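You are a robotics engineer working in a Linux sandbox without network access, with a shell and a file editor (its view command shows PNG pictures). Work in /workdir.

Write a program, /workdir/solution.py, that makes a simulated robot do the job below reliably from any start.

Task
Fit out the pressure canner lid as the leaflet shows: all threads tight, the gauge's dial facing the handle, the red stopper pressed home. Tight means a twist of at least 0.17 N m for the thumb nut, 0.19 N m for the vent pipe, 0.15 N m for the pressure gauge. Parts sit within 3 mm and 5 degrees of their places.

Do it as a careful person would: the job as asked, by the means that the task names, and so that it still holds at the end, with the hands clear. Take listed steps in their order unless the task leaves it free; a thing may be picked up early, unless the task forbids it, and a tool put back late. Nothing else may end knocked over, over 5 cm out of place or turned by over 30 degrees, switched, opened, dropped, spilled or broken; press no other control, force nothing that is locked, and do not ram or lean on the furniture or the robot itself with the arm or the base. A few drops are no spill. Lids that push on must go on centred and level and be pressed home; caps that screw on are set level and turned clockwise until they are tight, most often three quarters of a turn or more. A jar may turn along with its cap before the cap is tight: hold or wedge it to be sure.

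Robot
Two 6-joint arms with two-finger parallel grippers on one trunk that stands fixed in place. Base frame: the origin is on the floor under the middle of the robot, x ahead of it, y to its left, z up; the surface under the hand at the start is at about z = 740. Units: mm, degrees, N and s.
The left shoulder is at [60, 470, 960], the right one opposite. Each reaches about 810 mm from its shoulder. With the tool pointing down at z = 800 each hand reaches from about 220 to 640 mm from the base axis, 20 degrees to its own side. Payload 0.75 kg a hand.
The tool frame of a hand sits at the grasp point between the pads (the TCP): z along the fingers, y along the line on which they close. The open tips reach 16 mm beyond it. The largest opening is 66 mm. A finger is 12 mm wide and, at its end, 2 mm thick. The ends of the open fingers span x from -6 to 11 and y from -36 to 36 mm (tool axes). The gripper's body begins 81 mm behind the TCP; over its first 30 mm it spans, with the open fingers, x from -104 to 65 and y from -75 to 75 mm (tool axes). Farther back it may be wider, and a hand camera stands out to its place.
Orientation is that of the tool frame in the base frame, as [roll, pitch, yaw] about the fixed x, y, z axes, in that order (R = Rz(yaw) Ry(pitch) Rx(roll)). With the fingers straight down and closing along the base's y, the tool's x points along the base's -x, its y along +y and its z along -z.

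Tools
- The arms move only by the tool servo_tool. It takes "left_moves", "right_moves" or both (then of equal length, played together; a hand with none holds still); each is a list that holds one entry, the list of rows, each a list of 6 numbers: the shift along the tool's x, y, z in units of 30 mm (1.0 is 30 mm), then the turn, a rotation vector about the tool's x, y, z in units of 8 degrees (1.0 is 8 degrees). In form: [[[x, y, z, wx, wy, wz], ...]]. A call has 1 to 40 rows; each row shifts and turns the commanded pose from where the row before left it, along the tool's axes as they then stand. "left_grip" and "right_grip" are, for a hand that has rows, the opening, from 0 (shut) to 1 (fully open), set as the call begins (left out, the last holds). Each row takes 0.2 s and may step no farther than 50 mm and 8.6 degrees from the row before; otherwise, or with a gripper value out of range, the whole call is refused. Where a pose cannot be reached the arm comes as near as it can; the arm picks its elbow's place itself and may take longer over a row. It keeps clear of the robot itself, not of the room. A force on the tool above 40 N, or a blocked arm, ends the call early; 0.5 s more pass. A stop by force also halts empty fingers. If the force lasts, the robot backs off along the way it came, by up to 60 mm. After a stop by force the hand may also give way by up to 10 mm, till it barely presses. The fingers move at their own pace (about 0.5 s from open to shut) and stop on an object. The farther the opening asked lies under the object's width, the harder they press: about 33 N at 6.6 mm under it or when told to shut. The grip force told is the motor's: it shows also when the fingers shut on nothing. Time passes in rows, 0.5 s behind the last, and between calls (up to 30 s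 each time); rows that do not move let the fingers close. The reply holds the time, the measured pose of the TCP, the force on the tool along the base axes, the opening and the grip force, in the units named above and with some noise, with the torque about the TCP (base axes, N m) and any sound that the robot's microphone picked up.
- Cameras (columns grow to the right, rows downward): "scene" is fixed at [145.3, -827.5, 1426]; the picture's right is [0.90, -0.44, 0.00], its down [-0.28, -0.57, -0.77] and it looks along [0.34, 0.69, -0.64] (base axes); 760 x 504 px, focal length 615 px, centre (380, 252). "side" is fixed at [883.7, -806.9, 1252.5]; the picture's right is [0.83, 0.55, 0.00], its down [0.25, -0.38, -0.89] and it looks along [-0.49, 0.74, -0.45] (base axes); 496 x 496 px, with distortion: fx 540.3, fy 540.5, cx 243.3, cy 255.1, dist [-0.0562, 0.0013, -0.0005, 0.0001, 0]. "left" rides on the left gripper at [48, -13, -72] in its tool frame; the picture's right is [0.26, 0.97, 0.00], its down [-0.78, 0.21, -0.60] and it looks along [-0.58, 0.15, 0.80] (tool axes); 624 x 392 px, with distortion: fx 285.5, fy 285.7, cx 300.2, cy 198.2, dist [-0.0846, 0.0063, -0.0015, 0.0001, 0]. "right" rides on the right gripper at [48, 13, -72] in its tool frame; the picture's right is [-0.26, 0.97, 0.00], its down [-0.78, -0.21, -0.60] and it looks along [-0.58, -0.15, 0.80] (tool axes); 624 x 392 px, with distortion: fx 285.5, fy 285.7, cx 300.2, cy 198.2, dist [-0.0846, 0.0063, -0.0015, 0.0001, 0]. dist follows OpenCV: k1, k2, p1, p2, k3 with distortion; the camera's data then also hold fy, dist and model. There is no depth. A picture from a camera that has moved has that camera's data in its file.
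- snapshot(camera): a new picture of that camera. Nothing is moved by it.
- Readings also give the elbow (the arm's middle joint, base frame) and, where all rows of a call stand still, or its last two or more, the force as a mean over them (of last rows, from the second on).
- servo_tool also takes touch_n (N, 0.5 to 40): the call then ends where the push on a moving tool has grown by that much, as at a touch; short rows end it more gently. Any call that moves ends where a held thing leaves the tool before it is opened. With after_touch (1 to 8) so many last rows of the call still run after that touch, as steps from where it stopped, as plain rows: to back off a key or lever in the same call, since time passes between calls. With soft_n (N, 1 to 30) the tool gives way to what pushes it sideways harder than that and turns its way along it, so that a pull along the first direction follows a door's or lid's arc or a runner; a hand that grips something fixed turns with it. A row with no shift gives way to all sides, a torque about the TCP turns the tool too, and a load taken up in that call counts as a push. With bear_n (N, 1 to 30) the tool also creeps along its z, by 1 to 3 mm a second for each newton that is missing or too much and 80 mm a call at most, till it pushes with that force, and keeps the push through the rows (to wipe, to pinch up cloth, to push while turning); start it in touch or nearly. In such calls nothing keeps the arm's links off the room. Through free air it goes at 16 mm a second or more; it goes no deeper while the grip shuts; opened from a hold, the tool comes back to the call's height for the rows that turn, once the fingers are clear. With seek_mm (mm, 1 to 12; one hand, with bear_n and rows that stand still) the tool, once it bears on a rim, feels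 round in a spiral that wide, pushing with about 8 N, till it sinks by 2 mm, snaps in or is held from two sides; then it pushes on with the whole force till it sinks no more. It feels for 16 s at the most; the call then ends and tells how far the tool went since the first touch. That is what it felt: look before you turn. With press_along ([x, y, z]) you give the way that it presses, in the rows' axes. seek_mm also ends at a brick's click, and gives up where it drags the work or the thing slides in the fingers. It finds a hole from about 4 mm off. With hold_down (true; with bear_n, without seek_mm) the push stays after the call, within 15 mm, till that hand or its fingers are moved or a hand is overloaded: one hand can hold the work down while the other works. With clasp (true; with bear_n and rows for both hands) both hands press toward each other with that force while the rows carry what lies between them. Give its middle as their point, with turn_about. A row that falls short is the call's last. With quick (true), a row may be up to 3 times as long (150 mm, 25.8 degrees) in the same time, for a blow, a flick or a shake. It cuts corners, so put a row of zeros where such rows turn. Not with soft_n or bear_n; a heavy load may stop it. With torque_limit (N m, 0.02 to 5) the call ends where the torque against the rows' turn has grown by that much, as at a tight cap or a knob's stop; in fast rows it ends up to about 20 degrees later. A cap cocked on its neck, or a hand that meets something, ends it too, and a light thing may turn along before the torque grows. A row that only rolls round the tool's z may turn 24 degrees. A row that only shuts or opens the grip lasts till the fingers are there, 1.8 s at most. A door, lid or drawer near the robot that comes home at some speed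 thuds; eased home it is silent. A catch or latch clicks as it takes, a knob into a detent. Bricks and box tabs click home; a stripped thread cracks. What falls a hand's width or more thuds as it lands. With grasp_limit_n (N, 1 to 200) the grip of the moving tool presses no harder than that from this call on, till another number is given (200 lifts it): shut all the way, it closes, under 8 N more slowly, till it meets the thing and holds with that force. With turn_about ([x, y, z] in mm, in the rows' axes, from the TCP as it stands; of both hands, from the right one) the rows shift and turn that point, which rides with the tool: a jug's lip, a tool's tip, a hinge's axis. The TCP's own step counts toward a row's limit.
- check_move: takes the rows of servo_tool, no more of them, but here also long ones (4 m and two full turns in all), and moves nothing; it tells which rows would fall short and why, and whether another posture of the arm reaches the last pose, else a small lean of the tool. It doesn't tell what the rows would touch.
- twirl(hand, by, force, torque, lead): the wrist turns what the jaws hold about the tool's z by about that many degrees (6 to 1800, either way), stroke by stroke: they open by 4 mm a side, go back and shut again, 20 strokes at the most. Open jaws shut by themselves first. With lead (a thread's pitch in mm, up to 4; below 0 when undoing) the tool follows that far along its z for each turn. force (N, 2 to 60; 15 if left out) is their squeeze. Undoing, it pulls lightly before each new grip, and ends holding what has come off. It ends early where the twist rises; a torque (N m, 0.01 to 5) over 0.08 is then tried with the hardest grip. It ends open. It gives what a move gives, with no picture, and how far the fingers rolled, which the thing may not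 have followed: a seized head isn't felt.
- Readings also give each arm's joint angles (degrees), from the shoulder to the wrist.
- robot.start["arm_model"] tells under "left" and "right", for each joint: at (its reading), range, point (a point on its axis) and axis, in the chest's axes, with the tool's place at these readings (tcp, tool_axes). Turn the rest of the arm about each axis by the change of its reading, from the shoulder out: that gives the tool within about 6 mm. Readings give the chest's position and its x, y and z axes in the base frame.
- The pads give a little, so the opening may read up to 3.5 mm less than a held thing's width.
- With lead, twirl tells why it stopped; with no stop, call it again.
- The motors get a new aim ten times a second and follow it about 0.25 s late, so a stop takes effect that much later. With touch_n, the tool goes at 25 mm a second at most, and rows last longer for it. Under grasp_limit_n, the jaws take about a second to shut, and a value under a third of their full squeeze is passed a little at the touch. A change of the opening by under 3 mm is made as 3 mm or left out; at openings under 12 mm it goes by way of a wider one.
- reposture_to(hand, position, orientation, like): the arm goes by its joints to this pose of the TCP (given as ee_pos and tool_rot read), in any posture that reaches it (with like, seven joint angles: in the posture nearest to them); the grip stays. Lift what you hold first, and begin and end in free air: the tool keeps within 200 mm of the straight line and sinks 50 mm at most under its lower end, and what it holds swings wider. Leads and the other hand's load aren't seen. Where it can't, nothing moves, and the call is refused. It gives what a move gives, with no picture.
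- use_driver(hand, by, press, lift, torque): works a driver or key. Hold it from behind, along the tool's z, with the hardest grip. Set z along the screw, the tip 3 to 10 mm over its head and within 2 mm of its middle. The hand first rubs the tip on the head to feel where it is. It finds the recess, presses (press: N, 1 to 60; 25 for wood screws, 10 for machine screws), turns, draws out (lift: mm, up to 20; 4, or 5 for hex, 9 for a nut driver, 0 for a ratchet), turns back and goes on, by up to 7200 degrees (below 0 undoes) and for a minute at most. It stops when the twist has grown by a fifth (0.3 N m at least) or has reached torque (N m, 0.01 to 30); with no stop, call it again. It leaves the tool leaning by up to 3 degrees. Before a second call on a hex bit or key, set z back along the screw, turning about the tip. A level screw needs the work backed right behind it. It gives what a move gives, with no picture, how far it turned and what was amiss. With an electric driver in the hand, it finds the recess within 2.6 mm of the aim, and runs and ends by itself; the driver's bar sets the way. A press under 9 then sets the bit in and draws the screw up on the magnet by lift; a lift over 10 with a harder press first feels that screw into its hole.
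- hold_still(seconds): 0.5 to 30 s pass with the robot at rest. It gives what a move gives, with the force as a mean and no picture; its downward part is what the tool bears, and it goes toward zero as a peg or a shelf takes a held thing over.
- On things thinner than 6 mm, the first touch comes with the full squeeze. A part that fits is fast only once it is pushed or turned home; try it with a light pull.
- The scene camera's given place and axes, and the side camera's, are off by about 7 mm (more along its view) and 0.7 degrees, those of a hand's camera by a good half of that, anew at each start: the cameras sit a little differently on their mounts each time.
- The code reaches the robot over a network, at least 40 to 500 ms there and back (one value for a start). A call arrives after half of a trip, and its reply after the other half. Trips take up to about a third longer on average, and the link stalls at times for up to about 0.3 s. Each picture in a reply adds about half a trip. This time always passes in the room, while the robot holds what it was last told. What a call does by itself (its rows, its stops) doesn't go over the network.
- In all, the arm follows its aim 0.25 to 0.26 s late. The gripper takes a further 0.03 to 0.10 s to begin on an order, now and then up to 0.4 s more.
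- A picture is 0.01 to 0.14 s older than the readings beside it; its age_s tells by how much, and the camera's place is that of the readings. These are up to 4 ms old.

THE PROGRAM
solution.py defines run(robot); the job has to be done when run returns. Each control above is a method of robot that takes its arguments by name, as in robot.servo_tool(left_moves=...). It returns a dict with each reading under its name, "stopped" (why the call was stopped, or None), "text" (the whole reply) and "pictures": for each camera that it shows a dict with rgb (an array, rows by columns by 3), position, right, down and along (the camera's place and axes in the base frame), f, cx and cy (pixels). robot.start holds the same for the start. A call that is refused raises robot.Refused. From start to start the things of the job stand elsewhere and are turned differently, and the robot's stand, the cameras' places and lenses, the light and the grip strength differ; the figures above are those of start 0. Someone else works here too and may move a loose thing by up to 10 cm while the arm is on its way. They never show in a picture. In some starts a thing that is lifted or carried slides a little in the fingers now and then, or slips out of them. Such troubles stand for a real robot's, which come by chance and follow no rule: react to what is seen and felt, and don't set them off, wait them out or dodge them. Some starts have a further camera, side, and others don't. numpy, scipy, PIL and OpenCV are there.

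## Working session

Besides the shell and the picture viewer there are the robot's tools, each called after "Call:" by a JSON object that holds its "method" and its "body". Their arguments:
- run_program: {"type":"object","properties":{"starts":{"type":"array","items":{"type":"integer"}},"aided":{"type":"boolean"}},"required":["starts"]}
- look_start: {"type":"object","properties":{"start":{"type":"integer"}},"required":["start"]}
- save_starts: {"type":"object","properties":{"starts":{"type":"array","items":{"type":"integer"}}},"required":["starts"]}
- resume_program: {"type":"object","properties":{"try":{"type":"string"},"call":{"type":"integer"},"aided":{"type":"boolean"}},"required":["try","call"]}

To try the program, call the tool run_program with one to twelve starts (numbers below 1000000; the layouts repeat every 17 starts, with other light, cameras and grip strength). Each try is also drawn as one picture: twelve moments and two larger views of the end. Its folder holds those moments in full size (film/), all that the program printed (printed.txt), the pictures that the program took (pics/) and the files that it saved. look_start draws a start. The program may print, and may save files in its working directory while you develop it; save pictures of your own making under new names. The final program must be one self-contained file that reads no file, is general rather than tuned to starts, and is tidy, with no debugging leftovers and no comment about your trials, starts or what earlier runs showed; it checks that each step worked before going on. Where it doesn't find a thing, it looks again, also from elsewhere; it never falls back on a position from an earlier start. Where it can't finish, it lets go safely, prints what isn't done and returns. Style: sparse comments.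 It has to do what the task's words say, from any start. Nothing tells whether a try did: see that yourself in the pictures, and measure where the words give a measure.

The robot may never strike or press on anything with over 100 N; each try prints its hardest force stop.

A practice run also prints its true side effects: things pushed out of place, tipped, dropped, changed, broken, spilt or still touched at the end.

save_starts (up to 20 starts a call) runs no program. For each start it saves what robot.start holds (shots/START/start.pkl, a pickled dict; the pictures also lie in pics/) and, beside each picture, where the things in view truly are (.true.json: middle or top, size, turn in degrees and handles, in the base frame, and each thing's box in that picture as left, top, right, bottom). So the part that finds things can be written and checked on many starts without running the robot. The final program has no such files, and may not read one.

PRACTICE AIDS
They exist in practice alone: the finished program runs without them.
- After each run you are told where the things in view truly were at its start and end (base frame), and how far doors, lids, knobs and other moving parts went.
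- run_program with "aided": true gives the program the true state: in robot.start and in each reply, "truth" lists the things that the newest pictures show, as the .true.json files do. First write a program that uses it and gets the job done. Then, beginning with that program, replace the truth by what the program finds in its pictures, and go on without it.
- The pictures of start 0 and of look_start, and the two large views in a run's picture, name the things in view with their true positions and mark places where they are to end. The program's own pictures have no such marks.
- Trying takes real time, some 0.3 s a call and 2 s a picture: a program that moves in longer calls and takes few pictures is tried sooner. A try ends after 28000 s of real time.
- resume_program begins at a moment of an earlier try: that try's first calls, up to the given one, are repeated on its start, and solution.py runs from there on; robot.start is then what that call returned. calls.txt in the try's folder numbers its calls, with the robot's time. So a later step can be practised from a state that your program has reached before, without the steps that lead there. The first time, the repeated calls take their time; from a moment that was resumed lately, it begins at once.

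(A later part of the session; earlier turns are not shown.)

```bash
cd /workdir && cat src/a_base.py src/b_calib.py src/c_arm.py
```

```text
"""Fits out a pressure canner lid with two arms. Lengths in mm, angles in degrees."""
import contextlib
import copy
import functools
import itertools

import cv2
import numpy as np
from scipy import ndimage, sparse
from scipy.spatial import ConvexHull
from scipy.spatial.transform import Rotation

HANDS = ('left', 'right')
EX, EY, EZ = np.eye(3)
TABLE_Z, BOARD_Z = 740.0, 750.0


class Trouble(Exception):
    """A step did not work."""


# ---------------------------------------------------------------- geometry

def unit(v):
    v = np.asarray(v, float)
    return v / np.maximum(np.linalg.norm(v, axis=-1, keepdims=True), 1e-12)


def norm(v):
    return float(np.linalg.norm(v))


def cross(a, b):
    return np.array([a[1] * b[2] - a[2] * b[1], a[2] * b[0] - a[0] * b[2], a[0] * b[1] - a[1] * b[0]])


def skew(v):
    s = np.zeros(v.shape[:-1] + (3, 3))
    s[..., 2, 1], s[..., 0, 2], s[..., 1, 0] = v[..., 0], v[..., 1], v[..., 2]
    return s - np.swapaxes(s, -1, -2)


def rot(vector):
    vector = np.radians(np.asarray(vector, float))
    if vector.ndim == 1:
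        return cv2.Rodrigues(vector)[0]
    return Rotation.from_rotvec(vector.reshape(-1, 3)).as_matrix().reshape(*vector.shape, 3)


def rotvec(matrix):
    return Rotation.from_matrix(matrix).as_rotvec(degrees=True)


def wrap(angle, period=360.0):
    return (angle + period / 2) % period - period / 2


def heading(v):
    return float(np.degrees(np.arctan2(v[1], v[0])))


def bearing(angle):
    return np.array([np.cos(np.radians(angle)), np.sin(np.radians(angle)), 0.0])


def angle_between(a, b):
    return float(np.degrees(np.arccos(np.clip(unit(a) @ unit(b), -1, 1))))


def pose(position=(0, 0, 0), rotation=np.eye(3)):
    t = np.zeros(np.broadcast_shapes(np.shape(position)[:-1], np.shape(rotation)[:-2]) + (4, 4))
    t[..., :3, :3], t[..., :3, 3], t[..., 3, 3] = rotation, position, 1
    return t


def spun(angle):
    return pose(rotation=rot(np.multiply.outer(angle, EZ)))


def inverse(t):
    return np.linalg.inv(t)


def apply(t, points):
    """Points carried by one pose, or by each of many."""
    shift = t[:3, 3] if t.ndim == 2 else t[..., None, :3, 3]
    return np.asarray(points, float) @ np.swapaxes(t[..., :3, :3], -1, -2) + shift


def shifted(t, by):
    return pose(by) @ t


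def turned(t, vector, about):
    return pose(about, rot(vector)) @ pose(-np.asarray(about, float)) @ t


def blend(a, b, share):
    turn = rotvec(b[:3, :3] @ a[:3, :3].T)
    return pose(a[:3, 3] + share * (b[:3, 3] - a[:3, 3]), rot(share * turn) @ a[:3, :3])


def upright(t):
    return pose(t[:3, 3]) @ spun(heading(t[:3, 0]))


def tilt(t):
    return angle_between(t[:3, 2], EZ)


def turn_between(a, b):
    return norm(rotvec(a[:3, :3] @ b[:3, :3].T))


def frame_along(z, x=EX):
    """A rotation with this z axis and its x axis as near to x as can be."""
    z = unit(z)
    y = cross(z, x)
    y = unit(y if norm(y) > 1e-6 else cross(z, EY))
    return np.column_stack([cross(y, z), y, z])


def pointing_down(facing, lean=0.0):
    """Tool axes: the camera looks toward `facing`, and the fingers lean that way by `lean`."""
    return rot(facing * EZ) @ rot(-lean * EY) @ np.diag([-1.0, 1.0, -1.0])


# ---------------------------------------------------------------- kinematics

UPPER_ARM = np.array([59.55, 0.0, 300.0])
FOREARM, HAND_LENGTH = 300.0, 199.7
JOINT_LOW = np.array([-165.0, -95.0, 22.0, -148.0, 14.0, -168.0])
JOINT_HIGH = np.array([165.0, 68.0, 152.0, 148.0, 122.0, 168.0])
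PLANK_EDGE = np.array([198.0, 851.0])
KNUCKLES = np.array([(x, side * y, z) for side in (1, -1) for x, y, z in
                     [(-93, 10, -113), (-3, 64, -85), (44, 0, -83), (7, 17, -6), (-3, 41, -48), (5, 29, -159)]])


def off_plank(tools):
    """How much room a hand has to spare from the plank that the arms stand on."""
    return np.linalg.norm((apply(tools, KNUCKLES)[..., ::2] - PLANK_EDGE).clip(0), axis=-1).min(-1) - 12


class Chain:
    """The six joints of one arm."""

    def __init__(self, hand):
        self.side = 1.0 if hand == 'left' else -1.0
        self.shoulder = np.array([60.0, 470.0 * self.side, 960.0])
        roll = -self.side * EZ
        self.axes = np.array([roll, EY, EY, roll, EY, roll])
        self.links = np.array([0 * EZ, UPPER_ARM, 0 * EZ, FOREARM * EZ, 0 * EZ, HAND_LENGTH * EZ])

    def frames(self, q):
        """The tool's pose, and a point and the axis of each joint."""
        r, p, points, axes = np.eye(3), self.shoulder, [], []
        for angle, axis, link in zip(q, self.axes, self.links):
            points.append(p)
            axes.append(r @ axis)
            r = r @ rot(angle * axis)
            p = p + r @ link
        return pose(p, r), np.array(points), np.array(axes)

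    def forward(self, q):
        return self.frames(q)[0]

    def solve(self, tool):
        """Joint angles for one pose or many, elbow up; beyond its length, those of the stretched arm."""
        x, y, z = np.moveaxis(tool[..., :3, 3] - HAND_LENGTH * tool[..., :3, 2] - self.shoulder, -1, 0)
        upper, offset = norm(UPPER_ARM), np.arctan2(UPPER_ARM[0], UPPER_ARM[2])
        cosine = np.clip((x * x + y * y + z * z - upper ** 2 - FOREARM ** 2) / (2 * upper * FOREARM), -1, 1)
        bend = np.arccos(cosine)
        lift = np.arctan2(np.hypot(x, y), z) - np.arctan2(FOREARM * np.sin(bend), upper + FOREARM * cosine)
        waist, shoulder, elbow = np.degrees([np.arctan2(y, x), lift - offset, bend + offset])
        r = rot(np.multiply.outer(-shoulder - elbow, EY)) @ rot(np.multiply.outer(-waist, EZ)) @ tool[..., :3, :3]
        forearm, pitch, roll = np.degrees([np.arctan2(r[..., 1, 2], r[..., 0, 2]), np.arccos(r[..., 2, 2].clip(-1, 1)),
                                           np.arctan2(r[..., 2, 1], -r[..., 2, 0])])
        return np.stack([-self.side * waist, shoulder, elbow, -self.side * forearm, pitch, -self.side * roll], -1)

    def gravity(self, q):
        """The joints' torques (N m) under the arm's own weight, roughly."""
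        tool, points, axes = self.frames(q)
        masses = [(0.8, (points[1] + points[2]) / 2, 1), (0.8, (points[2] + points[4]) / 2, 2),
                  (0.9, points[4] + 75 * tool[:3, 2], 5)]
        return np.array([sum(cross(c - points[j], -9.8e-3 * m * EZ) @ axes[j] for m, c, last in masses if j <= last)
                         for j in range(6)])


# ---------------------------------------------------------------- cameras and calibration

CAMERA_MOUNT = {'left': pose([48.35, -12.85, -72.3], rot([-31.17, -23.98, 72.40])),
                'right': pose([48.35, 12.85, -72.3], rot([-25.68, -33.38, 100.87]))}


class ArmModel:
    """Where an arm's tool and camera truly are, given its motor readings."""

    # joint offsets, joint sag per N m, shift and turn of the camera on its mount, shift of the shoulder
    SPREAD = np.array([1.5, 1, 1, 3, 3, 3, 1e-3, 0.02, 0.03, 0.1, 0.2, 1e-3, 5, 5, 5, 0.45, 0.45, 0.45, 2, 2, 2])

    def __init__(self, hand):
        self.hand, self.chain, self.values = hand, Chain(hand), np.zeros(len(self.SPREAD))
        self.camera_offset, self.grey = np.zeros(3), np.zeros(3)

    def true_angles(self, q):
        return q + self.values[:6] + self.values[6:12] * self.chain.gravity(q)

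    def tool(self, q):
        return shifted(self.chain.forward(self.true_angles(q)), self.values[18:])

    def mount(self):
        nominal = CAMERA_MOUNT[self.hand]
        return pose(nominal[:3, 3] + self.values[12:15], rot(self.values[15:18]) @ nominal[:3, :3])

    def motor_angles(self, tool):
        """The readings at which the tool is truly at this pose."""
        q = self.chain.solve(shifted(tool, -self.values[18:]))
        return q - self.values[:6] - self.values[6:12] * self.chain.gravity(q)

    def strain(self, tools):
        """For each pose: 0 well within the arm's range, more near its ends, infinite beyond."""
        q = self.chain.solve(shifted(tools, -self.values[18:])) - self.values[:6]
        room = np.minimum(q - JOINT_LOW, JOINT_HIGH - q) / [20, 8, 35, 30, 15, 25]
        room = np.concatenate([room, off_plank(tools)[..., None] / 20], -1)
        return np.where(room.min(-1) < 0, np.inf, ((1 - room).clip(0) ** 2).sum(-1))

    def camera_slopes(self, q):
        """The camera's pose, and how it turns (rad) and shifts with each of the values."""
        tool, points, axes = self.chain.frames(self.true_angles(q))
        camera = tool @ self.mount()
        joints = np.radians(np.vstack([axes.T, np.cross(axes, camera[:3, 3] - points).T]))
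        none = np.zeros((3, 3))
        mount = np.block([[none, np.radians(tool[:3, :3]), none], [tool[:3, :3], none, np.eye(3)]])
        return shifted(camera, self.values[18:]), np.hstack([joints, joints * self.chain.gravity(q), mount])


class View:
    """One picture of a hand's camera, with the readings that belong to it."""

    def __init__(self, picture, model, opening):
        self.rgb, self.model, self.opening = np.asarray(picture['rgb']), model, opening
        axes = Rotation.from_matrix(np.column_stack([picture[k] for k in ('right', 'down', 'along')])).as_matrix()
        self.given = pose(picture['position'], axes) @ inverse(CAMERA_MOUNT[model.hand])
        self.matrix = np.array([[picture['f'], 0, picture['cx']], [0, picture.get('fy', picture['f']), picture['cy']],
                                [0, 0, 1.0]])
        self.dist = np.array(picture.get('dist', np.zeros(5)), float)
        self.shape = self.rgb.shape[:2]
        smooth = cv2.GaussianBlur(16 * np.sqrt(self.rgb.astype(np.float32)), (0, 0), 0.6)
        self.slope_x, self.slope_y = (cv2.Scharr(smooth, -1, dx, 1 - dx) / 32 for dx in (1, 0))
        self.faint, self.layers = 4.0, None
        self.clear = np.full(self.shape, 255, np.uint8)
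        self.update()

    def update(self):
        self.q = self.model.chain.solve(shifted(self.given, -self.model.camera_offset))
        self.tool = self.model.tool(self.q)
        self.camera = self.tool @ self.model.mount()
        self.eye = self.camera[:3, 3]

    def project(self, points):
        """Pixels of points; those behind the camera or far beside it land outside the picture."""
        local = (np.asarray(points, float) - self.eye) @ self.camera[:3, :3]
        depth = np.maximum(local[..., 2], 1e-3)
        x, y = local[..., 0] / depth, local[..., 1] / depth
        r2 = np.minimum(x * x + y * y, 4.0)
        k1, k2, p1, p2, k3 = self.dist
        gain = 1 + r2 * (k1 + r2 * (k2 + r2 * k3))
        xc, yc = np.clip(x, -2, 2), np.clip(y, -2, 2)
        u = x * gain + 2 * p1 * xc * yc + p2 * (r2 + 2 * xc * xc)
        v = y * gain + 2 * p2 * xc * yc + p1 * (r2 + 2 * yc * yc)
        return np.clip(np.stack([u, v], -1) * np.diag(self.matrix)[:2] + self.matrix[:2, 2], -5e3, 5e3)

    def shows(self, pixels):
        column, row = np.rint(pixels[..., 0]).astype(int), np.rint(pixels[..., 1]).astype(int)
        inside = (column > 1) & (column < self.shape[1] - 2) & (row > 1) & (row < self.shape[0] - 2)
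        return inside & (self.clear[row * inside, column * inside] > 0)

    def undistort(self, pixels):
        pixels = np.asarray(pixels, float).reshape(-1, 1, 2)
        return cv2.undistortPointsIter(pixels, self.matrix, self.dist, None, None, (3, 20, 1e-6))[:, 0]

    def rays(self, pixels):
        flat = self.undistort(pixels)
        return unit(np.column_stack([flat, np.ones(len(flat))]) @ self.camera[:3, :3].T)

    def on_level(self, pixels, z):
        rays = self.rays(pixels)
        return self.eye + rays * ((z - self.eye[2]) / np.minimum(rays[:, 2], -1e-3))[:, None]


def feature_tracks(views, masks):
    """Points seen in three views or more: rough places, and rows of (view, point, x, y)."""
    sift = cv2.SIFT_create(1200, contrastThreshold=0.015, enable_precise_upscale=True)
    found = []
    for view, mask in zip(views, masks):
        keys, marks = sift.detectAndCompute(cv2.cvtColor(view.rgb, cv2.COLOR_RGB2GRAY), mask.astype(np.uint8))
        if len(keys) < 10:
            found.append(None)
            continue
        pixels, spot = np.unique(np.array([k.pt for k in keys]), axis=0, return_inverse=True)
        marks = np.sqrt(marks / marks.sum(1, keepdims=True))
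        found.append((view.undistort(pixels), view.rays(pixels), spot.ravel(), marks))
    parent = {}

    def root(a):
        while parent.setdefault(a, a) != a:
            a = parent[a]
        return a

    for i, j in itertools.combinations([k for k, f in enumerate(found) if f], 2):
        (flat_i, rays_i, spot_i, marks_i), (flat_j, rays_j, spot_j, marks_j) = found[i], found[j]
        plane = unit(np.cross(views[i].eye - views[j].eye, rays_i[spot_i]))
        alike = (marks_i @ marks_j.T) * (np.abs(plane @ rays_j[spot_j].T) < 0.2)
        rows, best = np.arange(len(alike)), alike.argmax(1)
        first, mutual = alike[rows, best], alike.argmax(0)[best] == rows
        alike[rows, best] = 0
        good = mutual & (1 - first < 0.6 * (1 - alike.max(1)))
        a, b = spot_i[good], spot_j[best[good]]
        if len(a) < 14:
            continue
        _, keep = cv2.findEssentialMat(flat_i[a], flat_j[b], np.eye(3), cv2.RANSAC, 0.99, 0.003, 300)
        if keep is not None and keep.sum() >= max(12, 0.3 * len(a)):
            for m, n in zip(a[keep[:, 0] > 0], b[keep[:, 0] > 0]):
                parent[root((i, m))] = root((j, n))
    tracks = {}
    for node in list(parent):
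        tracks.setdefault(root(node), []).append(node)
    points, seen = [], []
    for track in tracks.values():
        if len(track) < 3 or len({i for i, _ in track}) < len(track):
            continue
        rays, eyes = np.array([found[i][1][m] for i, m in track]), np.array([views[i].eye for i, _ in track])
        across = np.eye(3) - rays[:, :, None] * rays[:, None]
        if np.linalg.eigvalsh(across.mean(0))[0] < 0.004:
            continue
        point = np.linalg.solve(across.sum(0), np.einsum('nij,nj->i', across, eyes))
        if ((point - eyes) * rays).sum(1).min() > 80:
            seen += [(i, len(points), *found[i][0][m]) for i, m in track]
            points.append(point)
    return np.array(points), np.array(seen)


def adjust(views, points, seen, rounds=22):
    """Fits both arm models and the points to the sightings. Returns each sighting's miss (px)."""
    models = list(dict.fromkeys(v.model for v in views))
    size, count = len(ArmModel.SPREAD), len(views)
    which, point = seen[:, 0].astype(int), seen[:, 1].astype(int)
    play = np.zeros((count, 6))
    stiffness = 1 / np.r_[np.tile(ArmModel.SPREAD, len(models)), np.tile([4e-4] * 3 + [0.15] * 3, count)] ** 2
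    focal, rows = views[0].matrix[0, 0], np.repeat(np.arange(2 * len(seen)), 9)
    columns = np.repeat(np.hstack([6 * which[:, None] + np.arange(6), 6 * count + 3 * point[:, None] + np.arange(3)]), 2, 0)
    for step in range(rounds):
        slopes = np.hstack([np.zeros((6 * count, size * len(models))), np.eye(6 * count)])
        cameras = np.zeros((count, 4, 4))
        for i, view in enumerate(views):
            k = size * models.index(view.model)
            camera, slopes[6 * i:6 * i + 6, k:k + size] = view.model.camera_slopes(view.q)
            cameras[i] = pose(camera[:3, 3] + play[i, 3:], rot(np.degrees(play[i, :3])) @ camera[:3, :3])
        offset, back = points[point] - cameras[which, :3, 3], cameras[which, :3, :3].transpose(0, 2, 1)
        local = np.einsum('nij,nj->ni', back, offset)
        depth = np.maximum(local[:, 2:], 20)
        miss = focal * (local[:, :2] / depth - seen[:, 2:])
        length = np.linalg.norm(miss, axis=1)
        weight = 1 / (0.4 * np.sqrt(1 + (length / max(0.5, 12 * 0.75 ** step)) ** 2))
        lens = np.concatenate([np.eye(2) / depth[:, :, None], -(local[:, :2] / depth ** 2)[:, :, None]], 2)
        by_point = focal * weight[:, None, None] * lens @ back
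        blocks = np.concatenate([by_point @ skew(offset), -by_point, by_point], 2)
        jacobian = sparse.csr_matrix((blocks.ravel(), (rows, columns.ravel())))
        by_camera, by_points = jacobian[:, :6 * count], jacobian[:, 6 * count:]
        own = np.tile(1e-5 * np.eye(3), (len(points), 1, 1))
        np.add.at(own, point, by_point.transpose(0, 2, 1) @ by_point)
        own = sparse.bsr_matrix((np.linalg.inv(own), np.arange(len(points)), np.arange(len(points) + 1)))
        shared, residual = by_camera.T @ by_points, (miss * weight[:, None]).ravel()
        pull = by_points.T @ residual
        normal = slopes.T @ (by_camera.T @ by_camera - shared @ own @ shared.T).toarray() @ slopes + np.diag(stiffness)
        drift = np.r_[np.ravel([m.values for m in models]), play.ravel()]
        change = -np.linalg.solve(normal, slopes.T @ (by_camera.T @ residual - shared @ (own @ pull)) + stiffness * drift)
        points = points - (own @ (pull + shared.T @ (slopes @ change))).reshape(-1, 3)
        for k, model in enumerate(models):
            model.values = model.values + change[size * k:size * (k + 1)]
        play += change[size * len(models):].reshape(-1, 6)
    for view in views:
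        view.update()
    return length


# ---------------------------------------------------------------- moving an arm

FULL_OPENING = 66.0
STIFFNESS = np.array([0.75, 4.6, 4.0, 0.18, 0.65, 0.18])
SMALLEST_STEP = np.array([0.03, 0.06, 0.12, 0.08, 0.1, 0.2])


class Stopped(Trouble):
    """The robot ended a move early."""


class Friction:
    """How far each joint's aim must lead it: the middle and half-width of its dead band, learnt on the way."""

    def __init__(self, chain):
        self.chain = chain
        self.band = np.array([[0, 0.12], [0.55, 0.4], [0.1, 0.42], [0, 0.15], [-0.1, 0.25], [0, 0.22]])
        self.doubt = np.tile(np.diag([0.5, 0.3]), (6, 1, 1))

    def lead(self, q, way):
        lead = self.band[:, 0] + way * self.band[:, 1]
        lead[1] += (0.06 * way[1] - 0.13) * self.chain.gravity(q)[1]
        return lead

    def travelled(self, distance):
        self.doubt[:, 0, 0] = np.minimum(self.doubt[:, 0, 0] + 0.02 + (distance / 300) ** 2, 1.0)
        self.doubt[:, 1, 1] = np.minimum(self.doubt[:, 1, 1] + 0.004 + (distance / 1200) ** 2, 0.3)

    def learn(self, q, way, lag):
        surprise = np.clip(lag - self.lead(q, way), -0.7, 0.7)
        for j in np.flatnonzero(way):
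            seen = np.array([1.0, way[j]])
            gain = self.doubt[j] @ seen / (seen @ self.doubt[j] @ seen + 1)
            self.band[j] += gain * surprise[j]
            self.doubt[j] -= np.outer(gain, seen @ self.doubt[j])
        self.band[:, 1] = np.maximum(self.band[:, 1], 0.04)


class Arm:
    """Moves one arm to true poses."""

    def __init__(self, robot, hand):
        self.robot, self.hand, self.model = robot, hand, ArmModel(hand)
        self.chain, self.side = self.model.chain, self.model.chain.side
        self.friction, self.snaps = Friction(self.chain), 0
        self.read(robot.start)
        self.aim, self.aim_known, self.parked = self.q.copy(), False, False

    def read(self, reply):
        axes = Rotation.from_euler('xyz', reply[self.hand + '_tool_rot'], degrees=True).as_matrix()
        self.q = self.chain.solve(pose(reply[self.hand + '_ee_pos'], axes))
        self.opening, self.reply = float(reply[self.hand + '_grip_width']), reply
        self.force, self.torque = (np.array(reply[self.hand + name]) for name in ('_ft_force', '_ft_torque'))
        self.snaps += 'snap' in (reply.get('heard') or '')

    @property
    def tool(self):
        return self.model.tool(self.q)

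    def look(self):
        reply = self.robot.snapshot(camera=self.hand)
        view = View(reply['pictures'][self.hand], self.model, self.opening)
        self.q = view.q
        return view

    def send(self, aims, opening=None, **options):
        """Plays the joints' aims as rows."""
        rows, last = [], self.chain.forward(self.aim)
        for aim in aims:
            goal = self.chain.forward(aim)
            step = inverse(last) @ goal
            shift, turn = norm(step[:3, 3]), rotvec(step[:3, :3])
            parts = int(max(shift / 49, norm(turn) / (23.5 if shift + norm(turn[:2]) < 1e-6 else 8.5))) + 1
            for target in [blend(last, goal, (k + 1) / parts) for k in range(parts)]:
                step, last = inverse(last) @ target, target
                rows.append(np.r_[step[:3, 3] / 30, rotvec(step[:3, :3]) / 8].round(9).tolist())
        if opening is not None:
            options[self.hand + '_grip'] = float(np.clip(opening / FULL_OPENING, 0, 1))
        for k in range(0, len(rows), 40):
            self.read(self.robot.servo_tool(**{self.hand + '_moves': [rows[k:k + 40]]}, **options))
            if self.reply['stopped'] or 'out of reach' in self.reply['text']:
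                self.aim, self.aim_known = self.q.copy(), False
                raise Stopped(self.reply['stopped'] or 'a pose is out of reach')
        self.aim = np.array(aims[-1])

    def anchor(self):
        """In free air: sets the commanded pose, which drifts in long turns and is uncertain after a stop."""
        aim = self.aim if self.aim_known else self.resting()
        goal = self.chain.forward(aim)
        try:
            self.read(self.robot.reposture_to(
                hand=self.hand, position=goal[:3, 3].tolist(), like=np.insert(aim, 2, 0).tolist(),
                orientation=Rotation.from_matrix(goal[:3, :3]).as_euler('xyz', degrees=True).tolist()))
        except self.robot.Refused as refusal:
            note('REFUSED', refusal)
            return
        self.aim, self.aim_known = aim, not self.reply['stopped']
        if self.reply['stopped']:
            raise Stopped(self.reply['stopped'])

    def resting(self):
        return self.q + self.friction.lead(self.q, np.zeros(6))

    def bend(self, q, force, twist=0.0):
        """How far the aims must lead the soft joints for a force at the tool and a twist about the vertical."""
        tool, points, axes = self.chain.frames(q)
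        return ((np.cross(tool[:3, 3] - points, force) / 1000 + twist * EZ) * axes).sum(1) / STIFFNESS

    def follow(self, path, opening=None, free=True, rest=0, extra=0.0, anchor=False, **options):
        """Runs through joint angles, one a row. Joints that need not move are left slack."""
        aims, start = [], self.tool
        last, way, run = self.q, np.zeros(6), np.zeros(6)
        for q in np.array(path):
            step = q - last
            moving = np.abs(step) > SMALLEST_STEP * np.where(np.sign(step) == way, 0, 1)
            run = np.where(moving, np.where(np.sign(step) == way, run, 0) + np.abs(step), run)
            way, last = np.where(moving, np.sign(step), way), np.where(moving, q, last)
            aims.append(last + self.friction.lead(last, way) + extra)
        self.send(aims + aims[-1:] * rest, opening, **options)
        if anchor:
            self.anchor()
        self.friction.travelled(norm(self.tool[:3, 3] - start[:3, 3]))
        if free and self.aim_known:
            self.friction.learn(last, way * (run > 0.4) * (np.abs(step) < 2.5 + 3 * rest), self.aim - self.q)

    def line(self, goal, pace=25.0, start=None):
        """Joint angles along a straight way of the tool."""
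        start = self.tool if start is None else start
        step = inverse(start) @ goal
        parts = int(max(norm(step[:3, 3]) / pace, norm(rotvec(step[:3, :3])) / min(pace / 2, 7.5))) + 1
        path = np.array([self.model.motor_angles(blend(start, goal, (k + 1) / parts)) for k in range(parts)])
        if path[:, 2].min() < JOINT_LOW[2] - 8 or np.abs(np.diff(path, axis=0)).max(initial=0) > 60:
            raise Trouble('a pose is beyond the reach of the %s arm' % self.hand)
        return path

    def sweep(self, goal, pace=45.0, start=None):
        """Joint angles along a straight way of the joints."""
        start = self.q if start is None else start
        tools = [self.chain.forward(start + (goal - start) * share) for share in np.linspace(0, 1, 7)]
        steps = [inverse(a) @ b for a, b in zip(tools, tools[1:])]
        parts = int(6 * max(max(norm(s[:3, 3]) / pace, norm(rotvec(s[:3, :3])) / 7.8) for s in steps)) + 1
        return [start + (goal - start) * (k + 1) / parts for k in range(parts)]

    def lifted(self, q, height):
        """Joint angles with the arm raised from the shoulder, so that the tool is at least this high."""
        while self.chain.forward(q)[2, 3] < height and q[1] > JOINT_LOW[1] + 10:
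            q = q - 1.5 * np.eye(6)[1]
        return q

    def move(self, goal, pace=25.0, opening=None, free=True, rest=0):
        self.follow(self.line(goal, pace), opening, free, rest)

    def settle(self, goal, point=(0, 0, 0), within=0.8, height=2.0, tries=4):
        """Corrects until a point of the tool is where the goal has it."""
        for _ in range(tries):
            miss = apply(goal, point) - apply(self.tool, point)
            if norm(miss[:2]) < within and abs(miss[2]) < height and turn_between(goal, self.tool) < 1.5:
                return True
            self.move(goal, rest=1)
        return False

    def grip(self, opening, force=200.0):
        self.send([self.aim], opening, grasp_limit_n=force)
        return self.opening

    def push(self, tool, force):
        """Bears straight down, from the height that the tool has got to on the vertical through a pose."""
        q = self.model.motor_angles(shifted(tool, (self.tool - tool)[2, 3] * EZ))
        bend = self.bend(q, -force * EZ)
        self.send([q + self.friction.lead(q, np.sign(bend) * (np.abs(bend) > 0.01)) + bend] * 2)

    def relax(self):
        self.send([self.resting()])

    def roll(self, angle, pace=23):
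        """Turns the wrist clockwise, as seen from behind the hand."""
        parts = int(abs(angle) / pace) + 1
        self.send([self.aim - self.side * angle * (k + 1) / parts * np.eye(6)[5] for k in range(parts)])

    def circle(self, angle, point, rest=0):
        """Turns the tool clockwise about the vertical through a point, and keeps the push that it has."""
        turns = np.linspace(0, -angle, int(abs(angle) / 8) + 2)
        path = np.array([self.model.motor_angles(turned(self.tool, turn * EZ, point)) for turn in turns])
        aims = list(self.aim + wrap(path[1:] - path[0]))
        self.send(aims + aims[-1:] * rest)
```

```bash
cd /workdir && cat src/d_shapes.py src/e_parts.py
```

```text
# ---------------------------------------------------------------- shapes, and fitting them to pictures

REACHES = (8, 6, 4, 3, 2, 2, 1.5)


class Solid:
    """A convex piece: its planes, and points along its edges with the two faces that meet there."""

    def __init__(self, corners, tone=None, spacing=2.0):
        hull = ConvexHull(corners)
        self.corners, self.tone = hull.points[hull.vertices], tone
        self.planes = np.unique(hull.equations.round(5), axis=0)
        normals, edges = hull.equations[:, :3], []
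        for face, k in itertools.product(range(len(normals)), range(3)):
            other = hull.neighbors[face, k]
            if other > face and normals[face] @ normals[other] < 0.99999:
                a, b = hull.points[np.delete(hull.simplices[face], k)]
                count = max(1, round(norm(b - a) / spacing))
                edges += [(a + (b - a) * (n + 0.5) / count, b - a, normals[face], normals[other]) for n in range(count)]
        self.points, tangents, self.first, self.second = np.array(edges).transpose(1, 0, 2)
        self.tangents, self.sharp = unit(tangents), (self.first * self.second).sum(1) < 0.8

    def moved(self, place):
        other = copy.copy(self)
        other.corners, other.points = apply(place, self.corners), apply(place, self.points)
        other.tangents, other.first, other.second = (v @ place[:3, :3].T for v in (self.tangents, self.first, self.second))
        other.planes = self.planes @ inverse(place)
        return other

    def top(self, x, y):
        """The height of its upper side over a grid; 0 beside it."""
        high, low = np.full(x.shape, np.inf), np.zeros(x.shape)
        for a, b, c, d in self.planes:
            level = -(a * x + b * y + d) / (c if abs(c) > 1e-4 else 1e-4)
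            high, low = (high, np.maximum(low, level)) if c < -1e-4 else (np.minimum(high, level), low)
        return np.where(high > low, high, 0)

    def hides(self, eye, points):
        start = self.planes[:, :3] @ eye + self.planes[:, 3] + 0.02
        end = points @ self.planes[:, :3].T + self.planes[:, 3] + 0.02
        crossing = start / np.where(start == end, 1e-9, start - end)
        enter = np.where(start >= end, crossing, 0).max(1)
        return enter < np.where(start < end, crossing, 1).min(1).clip(max=1) - 0.002


def lathed(profile, tone=None, place=np.eye(4), sides=32, spacing=2.0):
    """A solid turned about z from pairs of radius and height."""
    ring = np.array([bearing(360 * k / sides) for k in range(sides)]) * (1 + (np.pi / sides) ** 2 / 2)
    return Solid(apply(place, np.vstack([radius * ring + z * EZ for radius, z in profile])), tone, spacing)


def rod(radius, low, high, tone=None, at=(0, 0), **options):
    return lathed([(radius, low), (radius, high)], tone, pose([*at, 0]), **options)


def block(x, y, z, tone=None, spacing=2.0):
    return Solid(np.array(list(itertools.product(x, y, z)), float), tone, spacing)


def moved(shape, place):
    return [solid.moved(place) for solid in shape]


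def edge_points(shape):
    return np.vstack([solid.points for solid in shape])


def gap(shape, points):
    """How far, at least, the nearest point of each set lies outside a shape; below 0, inside."""
    return np.min([(points @ s.planes[:, :3].T + s.planes[:, 3]).max(-1).min(-1) for s in shape], 0)


def outline(shape, eye):
    """The edges of a shape that show from the eye: points, tangents, outward normals on a contour, and whose they are."""
    found = []
    for k, solid in enumerate(shape):
        toward = eye - solid.points
        first, second = (toward * solid.first).sum(1), (toward * solid.second).sum(1)
        contour = (first > 0) != (second > 0)
        shown = contour | (solid.sharp & (first > 0))
        outward = unit(solid.first + solid.second) * contour[:, None]
        found.append(np.column_stack([solid.points, solid.tangents, outward, np.full(len(shown), k)])[shown])
    found = np.vstack(found)
    for k, solid in enumerate(shape):
        found = found[~solid.hides(eye, found[:, :3]) | (found[:, 9] == k)]
    return found[:, :3], found[:, 3:6], found[:, 6:9], found[:, 9].astype(int)


def sample(image, pixels):
    pixels = np.asarray(pixels, np.float32)
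    if pixels.ndim == 2:
        return sample(image, pixels[:, None])[:, 0]
    return cv2.remap(image, pixels, None, cv2.INTER_LINEAR)


def edge_strength(view, pixels, normals, steps):
    at = pixels[:, None] + steps[:, None] * normals[:, None]
    gx, gy = sample(view.slope_x, at), sample(view.slope_y, at)
    nx, ny = normals[:, :1, None], normals[:, 1:, None]
    return np.sqrt(np.maximum(((gx * nx + gy * ny) ** 2 - (gx * ny - gy * nx) ** 2).sum(2), 0))


def edge_misses(shape, place, view, reach):
    """For each edge point in view: where it is, how its pixel moves across the edge, how far the nearest
    edge in the picture lies, and how clear that is."""
    points, tangents, outward, owner = outline(shape, apply(inverse(place), view.eye))
    points, tangents = apply(place, points), tangents @ place[:3, :3].T
    pixels = view.project(points)
    keep = view.shows(pixels)
    if keep.sum() < 4:
        return np.zeros((0, 3)), np.zeros((0, 3)), np.zeros(0), np.zeros(0), np.zeros(0, int)
    points, tangents, pixels, owner = points[keep], tangents[keep], pixels[keep], owner[keep]
    slopes = (view.project(points[:, None] + 0.1 * np.eye(3)) - pixels[:, None]) / 0.1
    along = np.einsum('ni,nij->nj', tangents, slopes)
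    normals = unit(along[:, ::-1] * [1, -1])
    steps = np.arange(-np.ceil(reach) - 1, np.ceil(reach) + 1.1, 1.0)
    strength = edge_strength(view, pixels, normals, steps)
    before, middle, after = strength[:, :-2], strength[:, 1:-1], strength[:, 2:]
    offsets = steps[1:-1] + 0.5 * (before - after) / np.minimum(before - 2 * middle + after, -1e-3)
    clear = middle ** 2 / (middle ** 2 + view.faint ** 2) * ((middle >= before) & (middle > after))
    best = (clear * np.exp(-(offsets / reach) ** 2)).argmax(1)
    rows = np.arange(len(best))
    return (points, np.einsum('nij,nj->ni', slopes, normals), np.clip(offsets[rows, best], -20, 20),
            clear[rows, best], owner)


def fit(shape, place, views, spread=(20, 20, 20, 20, 20, 20), reaches=REACHES, axes=np.eye(3)):
    """Moves a shape onto the edges in the views; spread is how far it may shift and turn on the given axes.
    Returns the pose, the share of its edges that were found, and the covariance."""
    start, frame = place, np.kron(np.eye(2), axes)
    prior = frame @ np.diag(1 / np.square(spread)) @ frame.T
    for reach in reaches:
        found = [edge_misses(shape, place, view, reach) for view in views]
        points, slopes, misses, clear, _ = (np.concatenate(part) for part in zip(*found))
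        if len(points) < 8:
            return start, 0.0, np.linalg.inv(prior)
        jacobian = np.hstack([slopes, np.radians(np.cross(points - place[:3, 3], slopes))])
        drift = np.r_[place[:3, 3] - start[:3, 3], rotvec(place[:3, :3] @ start[:3, :3].T)]
        step = np.zeros(6)
        for scale in (reach, reach / 2, reach / 3):
            weights = 0.5 * clear / (1 + ((misses - jacobian @ step) / scale) ** 2) ** 2
            normal = jacobian.T @ (weights[:, None] * jacobian) + prior
            step = np.linalg.solve(normal, jacobian.T @ (weights * misses) - prior @ drift)
        place = pose(place[:3, 3] + step[:3], rot(step[3:]) @ place[:3, :3])
    return place, float((clear * np.exp(-(misses - jacobian @ step) ** 2 / 2)).mean()), np.linalg.inv(normal)


def fingers(opening, travel=0.0):
    """Both fingers at an opening, with the room that they need to open farther."""
    inner, outer = (lambda z: 0.096 * (15.7 - z)), (lambda z: travel / 2 + 3.3 + 0.306 * (15.7 - max(z, -60)))
    bulge = [(22.4 + 7.4 * np.cos(a), -52.2 + 7.4 * np.sin(a)) for a in np.radians(np.arange(-90, 61, 30))]
    outlines = [[(-3, 15.7), (7.7, 15.7), (25.9, -60), (-25.5, -60)], bulge + [(-15, -60), (19, -39)],
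                [(-25.5, -60), (20, -60), (20, -81), (-31, -81)]]
    return [Solid([(x, side * (opening / 2 + y), z) for x, z in corners for y in (inner(z), outer(z))], 'dark', spacing)
            for side in (1, -1) for corners, spacing in zip(outlines, (3.0, 12.0, 15.0))]


def paint(view, shape, place, grow=0):
    """The pixels that a shape covers."""
    mask = np.zeros(view.shape, np.uint8)
    for solid in shape:
        points = apply(place, np.vstack([solid.corners, solid.points]))
        points = points[(points - view.eye) @ view.camera[:3, 2] > 8]
        if len(points) > 2:
            cv2.fillConvexPoly(mask, cv2.convexHull(np.rint(8 * view.project(points)).astype(np.int32)), 255, shift=3)
    return cv2.dilate(mask, cv2.getStructuringElement(cv2.MORPH_ELLIPSE, (2 * grow + 1,) * 2)) if grow else mask


def mask_fingers(view, grow=4):
    view.clear = 255 - paint(view, fingers(view.opening), view.tool, grow)


# ---------------------------------------------------------------- the lid and its parts

# Each part's frame has its origin at the middle of its foot and z up, as it stands when fitted.
# The lid's x axis points to the gauge's port, and the gauge's points away from its dial.
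LID_RADIUS, LID_TOP, BOSS_TOP = 134.8, 36.3, 43.0
STUDS = [np.array([0.0, 58.0, 80.0]), np.array([0.0, -58.0, 80.0])]
GAUGE_PORT, VENT_PORT = np.array([76.0, 0.0, 55.5]), np.array([-72.0, 30.0, 55.5])
SAFETY_PORT = np.array([-66.0, -50.0, 46.0])
DIAL = (0, 0, 46.1)


def mouth(radius, z, at=(0, 0)):
    return rod(radius, z - 0.06, z + 0.06, None, at, sides=20)


def port(at):
    return [lathed([(14.7, LID_TOP), (13.3, BOSS_TOP)], 'steel', pose([*at[:2], 0])),
            lathed([(4.7, BOSS_TOP), (4.7, at[2] - 1), (4.0, at[2])], 'brass', pose([*at[:2], 0]), 20, 1.0)]


LID_BODY = [lathed([(LID_RADIUS, 0), (LID_RADIUS, 17.2), (107.2, LID_TOP)], 'steel', sides=120, spacing=50)]
LID_FITTINGS = [rod(12.9, LID_TOP, SAFETY_PORT[2], 'steel', SAFETY_PORT[:2]), mouth(5.8, SAFETY_PORT[2], SAFETY_PORT[:2]),
                *port(GAUGE_PORT), *port(VENT_PORT), *(rod(2.8, LID_TOP, s[2], 'steel', s[:2], sides=16) for s in STUDS)]
LID = LID_BODY + LID_FITTINGS

BOARD = [block((-150, 150), (-110, 110), (-10, 0), 'board', 8.0)]
WASHER_STANDS = np.array([[-30.0, 30.0, 7.0], [-30.0, -30.0, 7.0]])
WASHER_RACK = [block((x - 17, x + 17), (y - 5, y + 5), (0, z)) for x, y, z in WASHER_STANDS] + [rod(10, 0, 9, at=(-100, 40))]
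PEG = [rod(4.5, 0, 9, at=(95, -30))]


class Kind:
    """A kind of part.
    mark: a tone, and the height and size of a patch that has it.
    rests, leans: its tilts on level ground, and when it lies across a step.
    holds: where the fingers may close: middle, direction, width.
    symmetry: a turn about its axis that leaves it the same."""

    def __init__(self, name, count, shape, mark, rests, leans, holds, symmetry=15):
        self.name, self.count, self.shape, self.holds = name, count, shape, holds
        self.rests, self.leans = rests, leans
        self.tone, self.mark, self.patch = mark[0], np.array([0, 0, mark[1]], float), mark[2]
        self.sure = {'blue': 1.2, 'red': 1.1}.get(self.tone, 0.9)
        self.points, self.round = edge_points(shape), symmetry < 90
        self.height = self.points[:, 2].max()
        self.middle = self.height / 2 * EZ
        self.spins = spun(np.arange(0.0, 360, symmetry))
        self.flip = pose(self.height * EZ, rot(180 * EY))

    def attitudes(self, tilts, spins=(0,), coarse=1):
        arm = np.linalg.norm(self.points - self.mark, axis=1).max()
        headings = np.linspace(0, 360, int(max(arm / coarse, 10)), endpoint=False)
        return [rot(h * EZ) @ rot(t * EY) @ rot(s * EZ) for t in tilts for s in (spins if t % 180 else [0])
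                for h in (headings if t % 180 or not self.round else [0])]


HANDLE = Kind('handle', 1, [block((-10.5, 10.5), (-49, 49), (23, 32), 'dark', 4.0),
                            *(rod(11.8, 0, 34, 'dark', s[:2]) for s in STUDS), *(mouth(3.3, 34, s[:2]) for s in STUDS)],
              ('dark', 26, 10), (0, 90, 180), (), [((0, y, 27.5), EX, 21) for y in (0, 30, -30)], 180)
NUT = Kind('thumb nut', 2, [rod(12.25, 2.3, 14.7, 'brass'), rod(11.2, 0, 16, 'brass'), mouth(3.6, 0)],
           ('brass', 8, 7), (0, 90), (30,), [((0, 0, 8), EY, 24.4)])
WASHER = Kind('washer', 2, [rod(12.5, 0, 4, 'blue'), mouth(5.3, 0), mouth(5.3, 4)],
              ('blue', 3, 9), (0,), (25,), [((0, 0, 3), EY, 25)])
PIPE = Kind('vent pipe', 1, [rod(12.3, 0, 14.4, 'steel'), rod(4, 14.4, 43.5, 'steel', sides=20), mouth(6.0, 0)],
            ('steel', 10, 8), (0, 105), (88, 122), [((0, 0, 7.5), EY, 24.6)])
GAUGE = Kind('gauge', 1, [lathed([(26, -11.3), (28, -9.3), (28, 9.3), (26, 11.3)], 'steel', pose(DIAL, rot(90 * EY)), 48, 4.0),
                          lathed([(11.35, 0), (11.35, 14.4), (5.6, 20.5)], 'brass'), mouth(6.0, 0)],
             ('brass', 9, 7), (90,), (0,), [(DIAL, EY, 56), ((0, 0, 7), EY, 22.7), ((0, 0, 7), EX, 22.7)], 360)
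STOPPER = Kind('stopper', 1, [lathed([(10.3, 8), (10.3, 16.2), (5, 18)], 'red'), rod(5.3, 0, 8, 'red', sides=20)],
               ('red', 12, 7), (0, 90, 180), (30, 62), [((0, 0, 13.5), EY, 20.6)])
REGULATOR = Kind('regulator', 1, [rod(18.9, 0, 5, 'steel'), rod(9.4, 5, 28, 'steel'),
                                  lathed([(9, 28), (9, 42.5), (7, 46)], 'dark')],
                 ('dark', 37, 5), (0, 104), (15,), [((0, 0, 22), EY, 18.8)])
RING = Kind('weight ring', 2, [rod(21, 0, 10, 'brass', sides=48), mouth(10.6, 0), mouth(10.6, 10)],
            ('brass', 7, 14), (0,), (22,), [((0, 0, 6), EY, 42)])
KINDS = [HANDLE, GAUGE, RING, REGULATOR, NUT, WASHER, STOPPER, PIPE]
```

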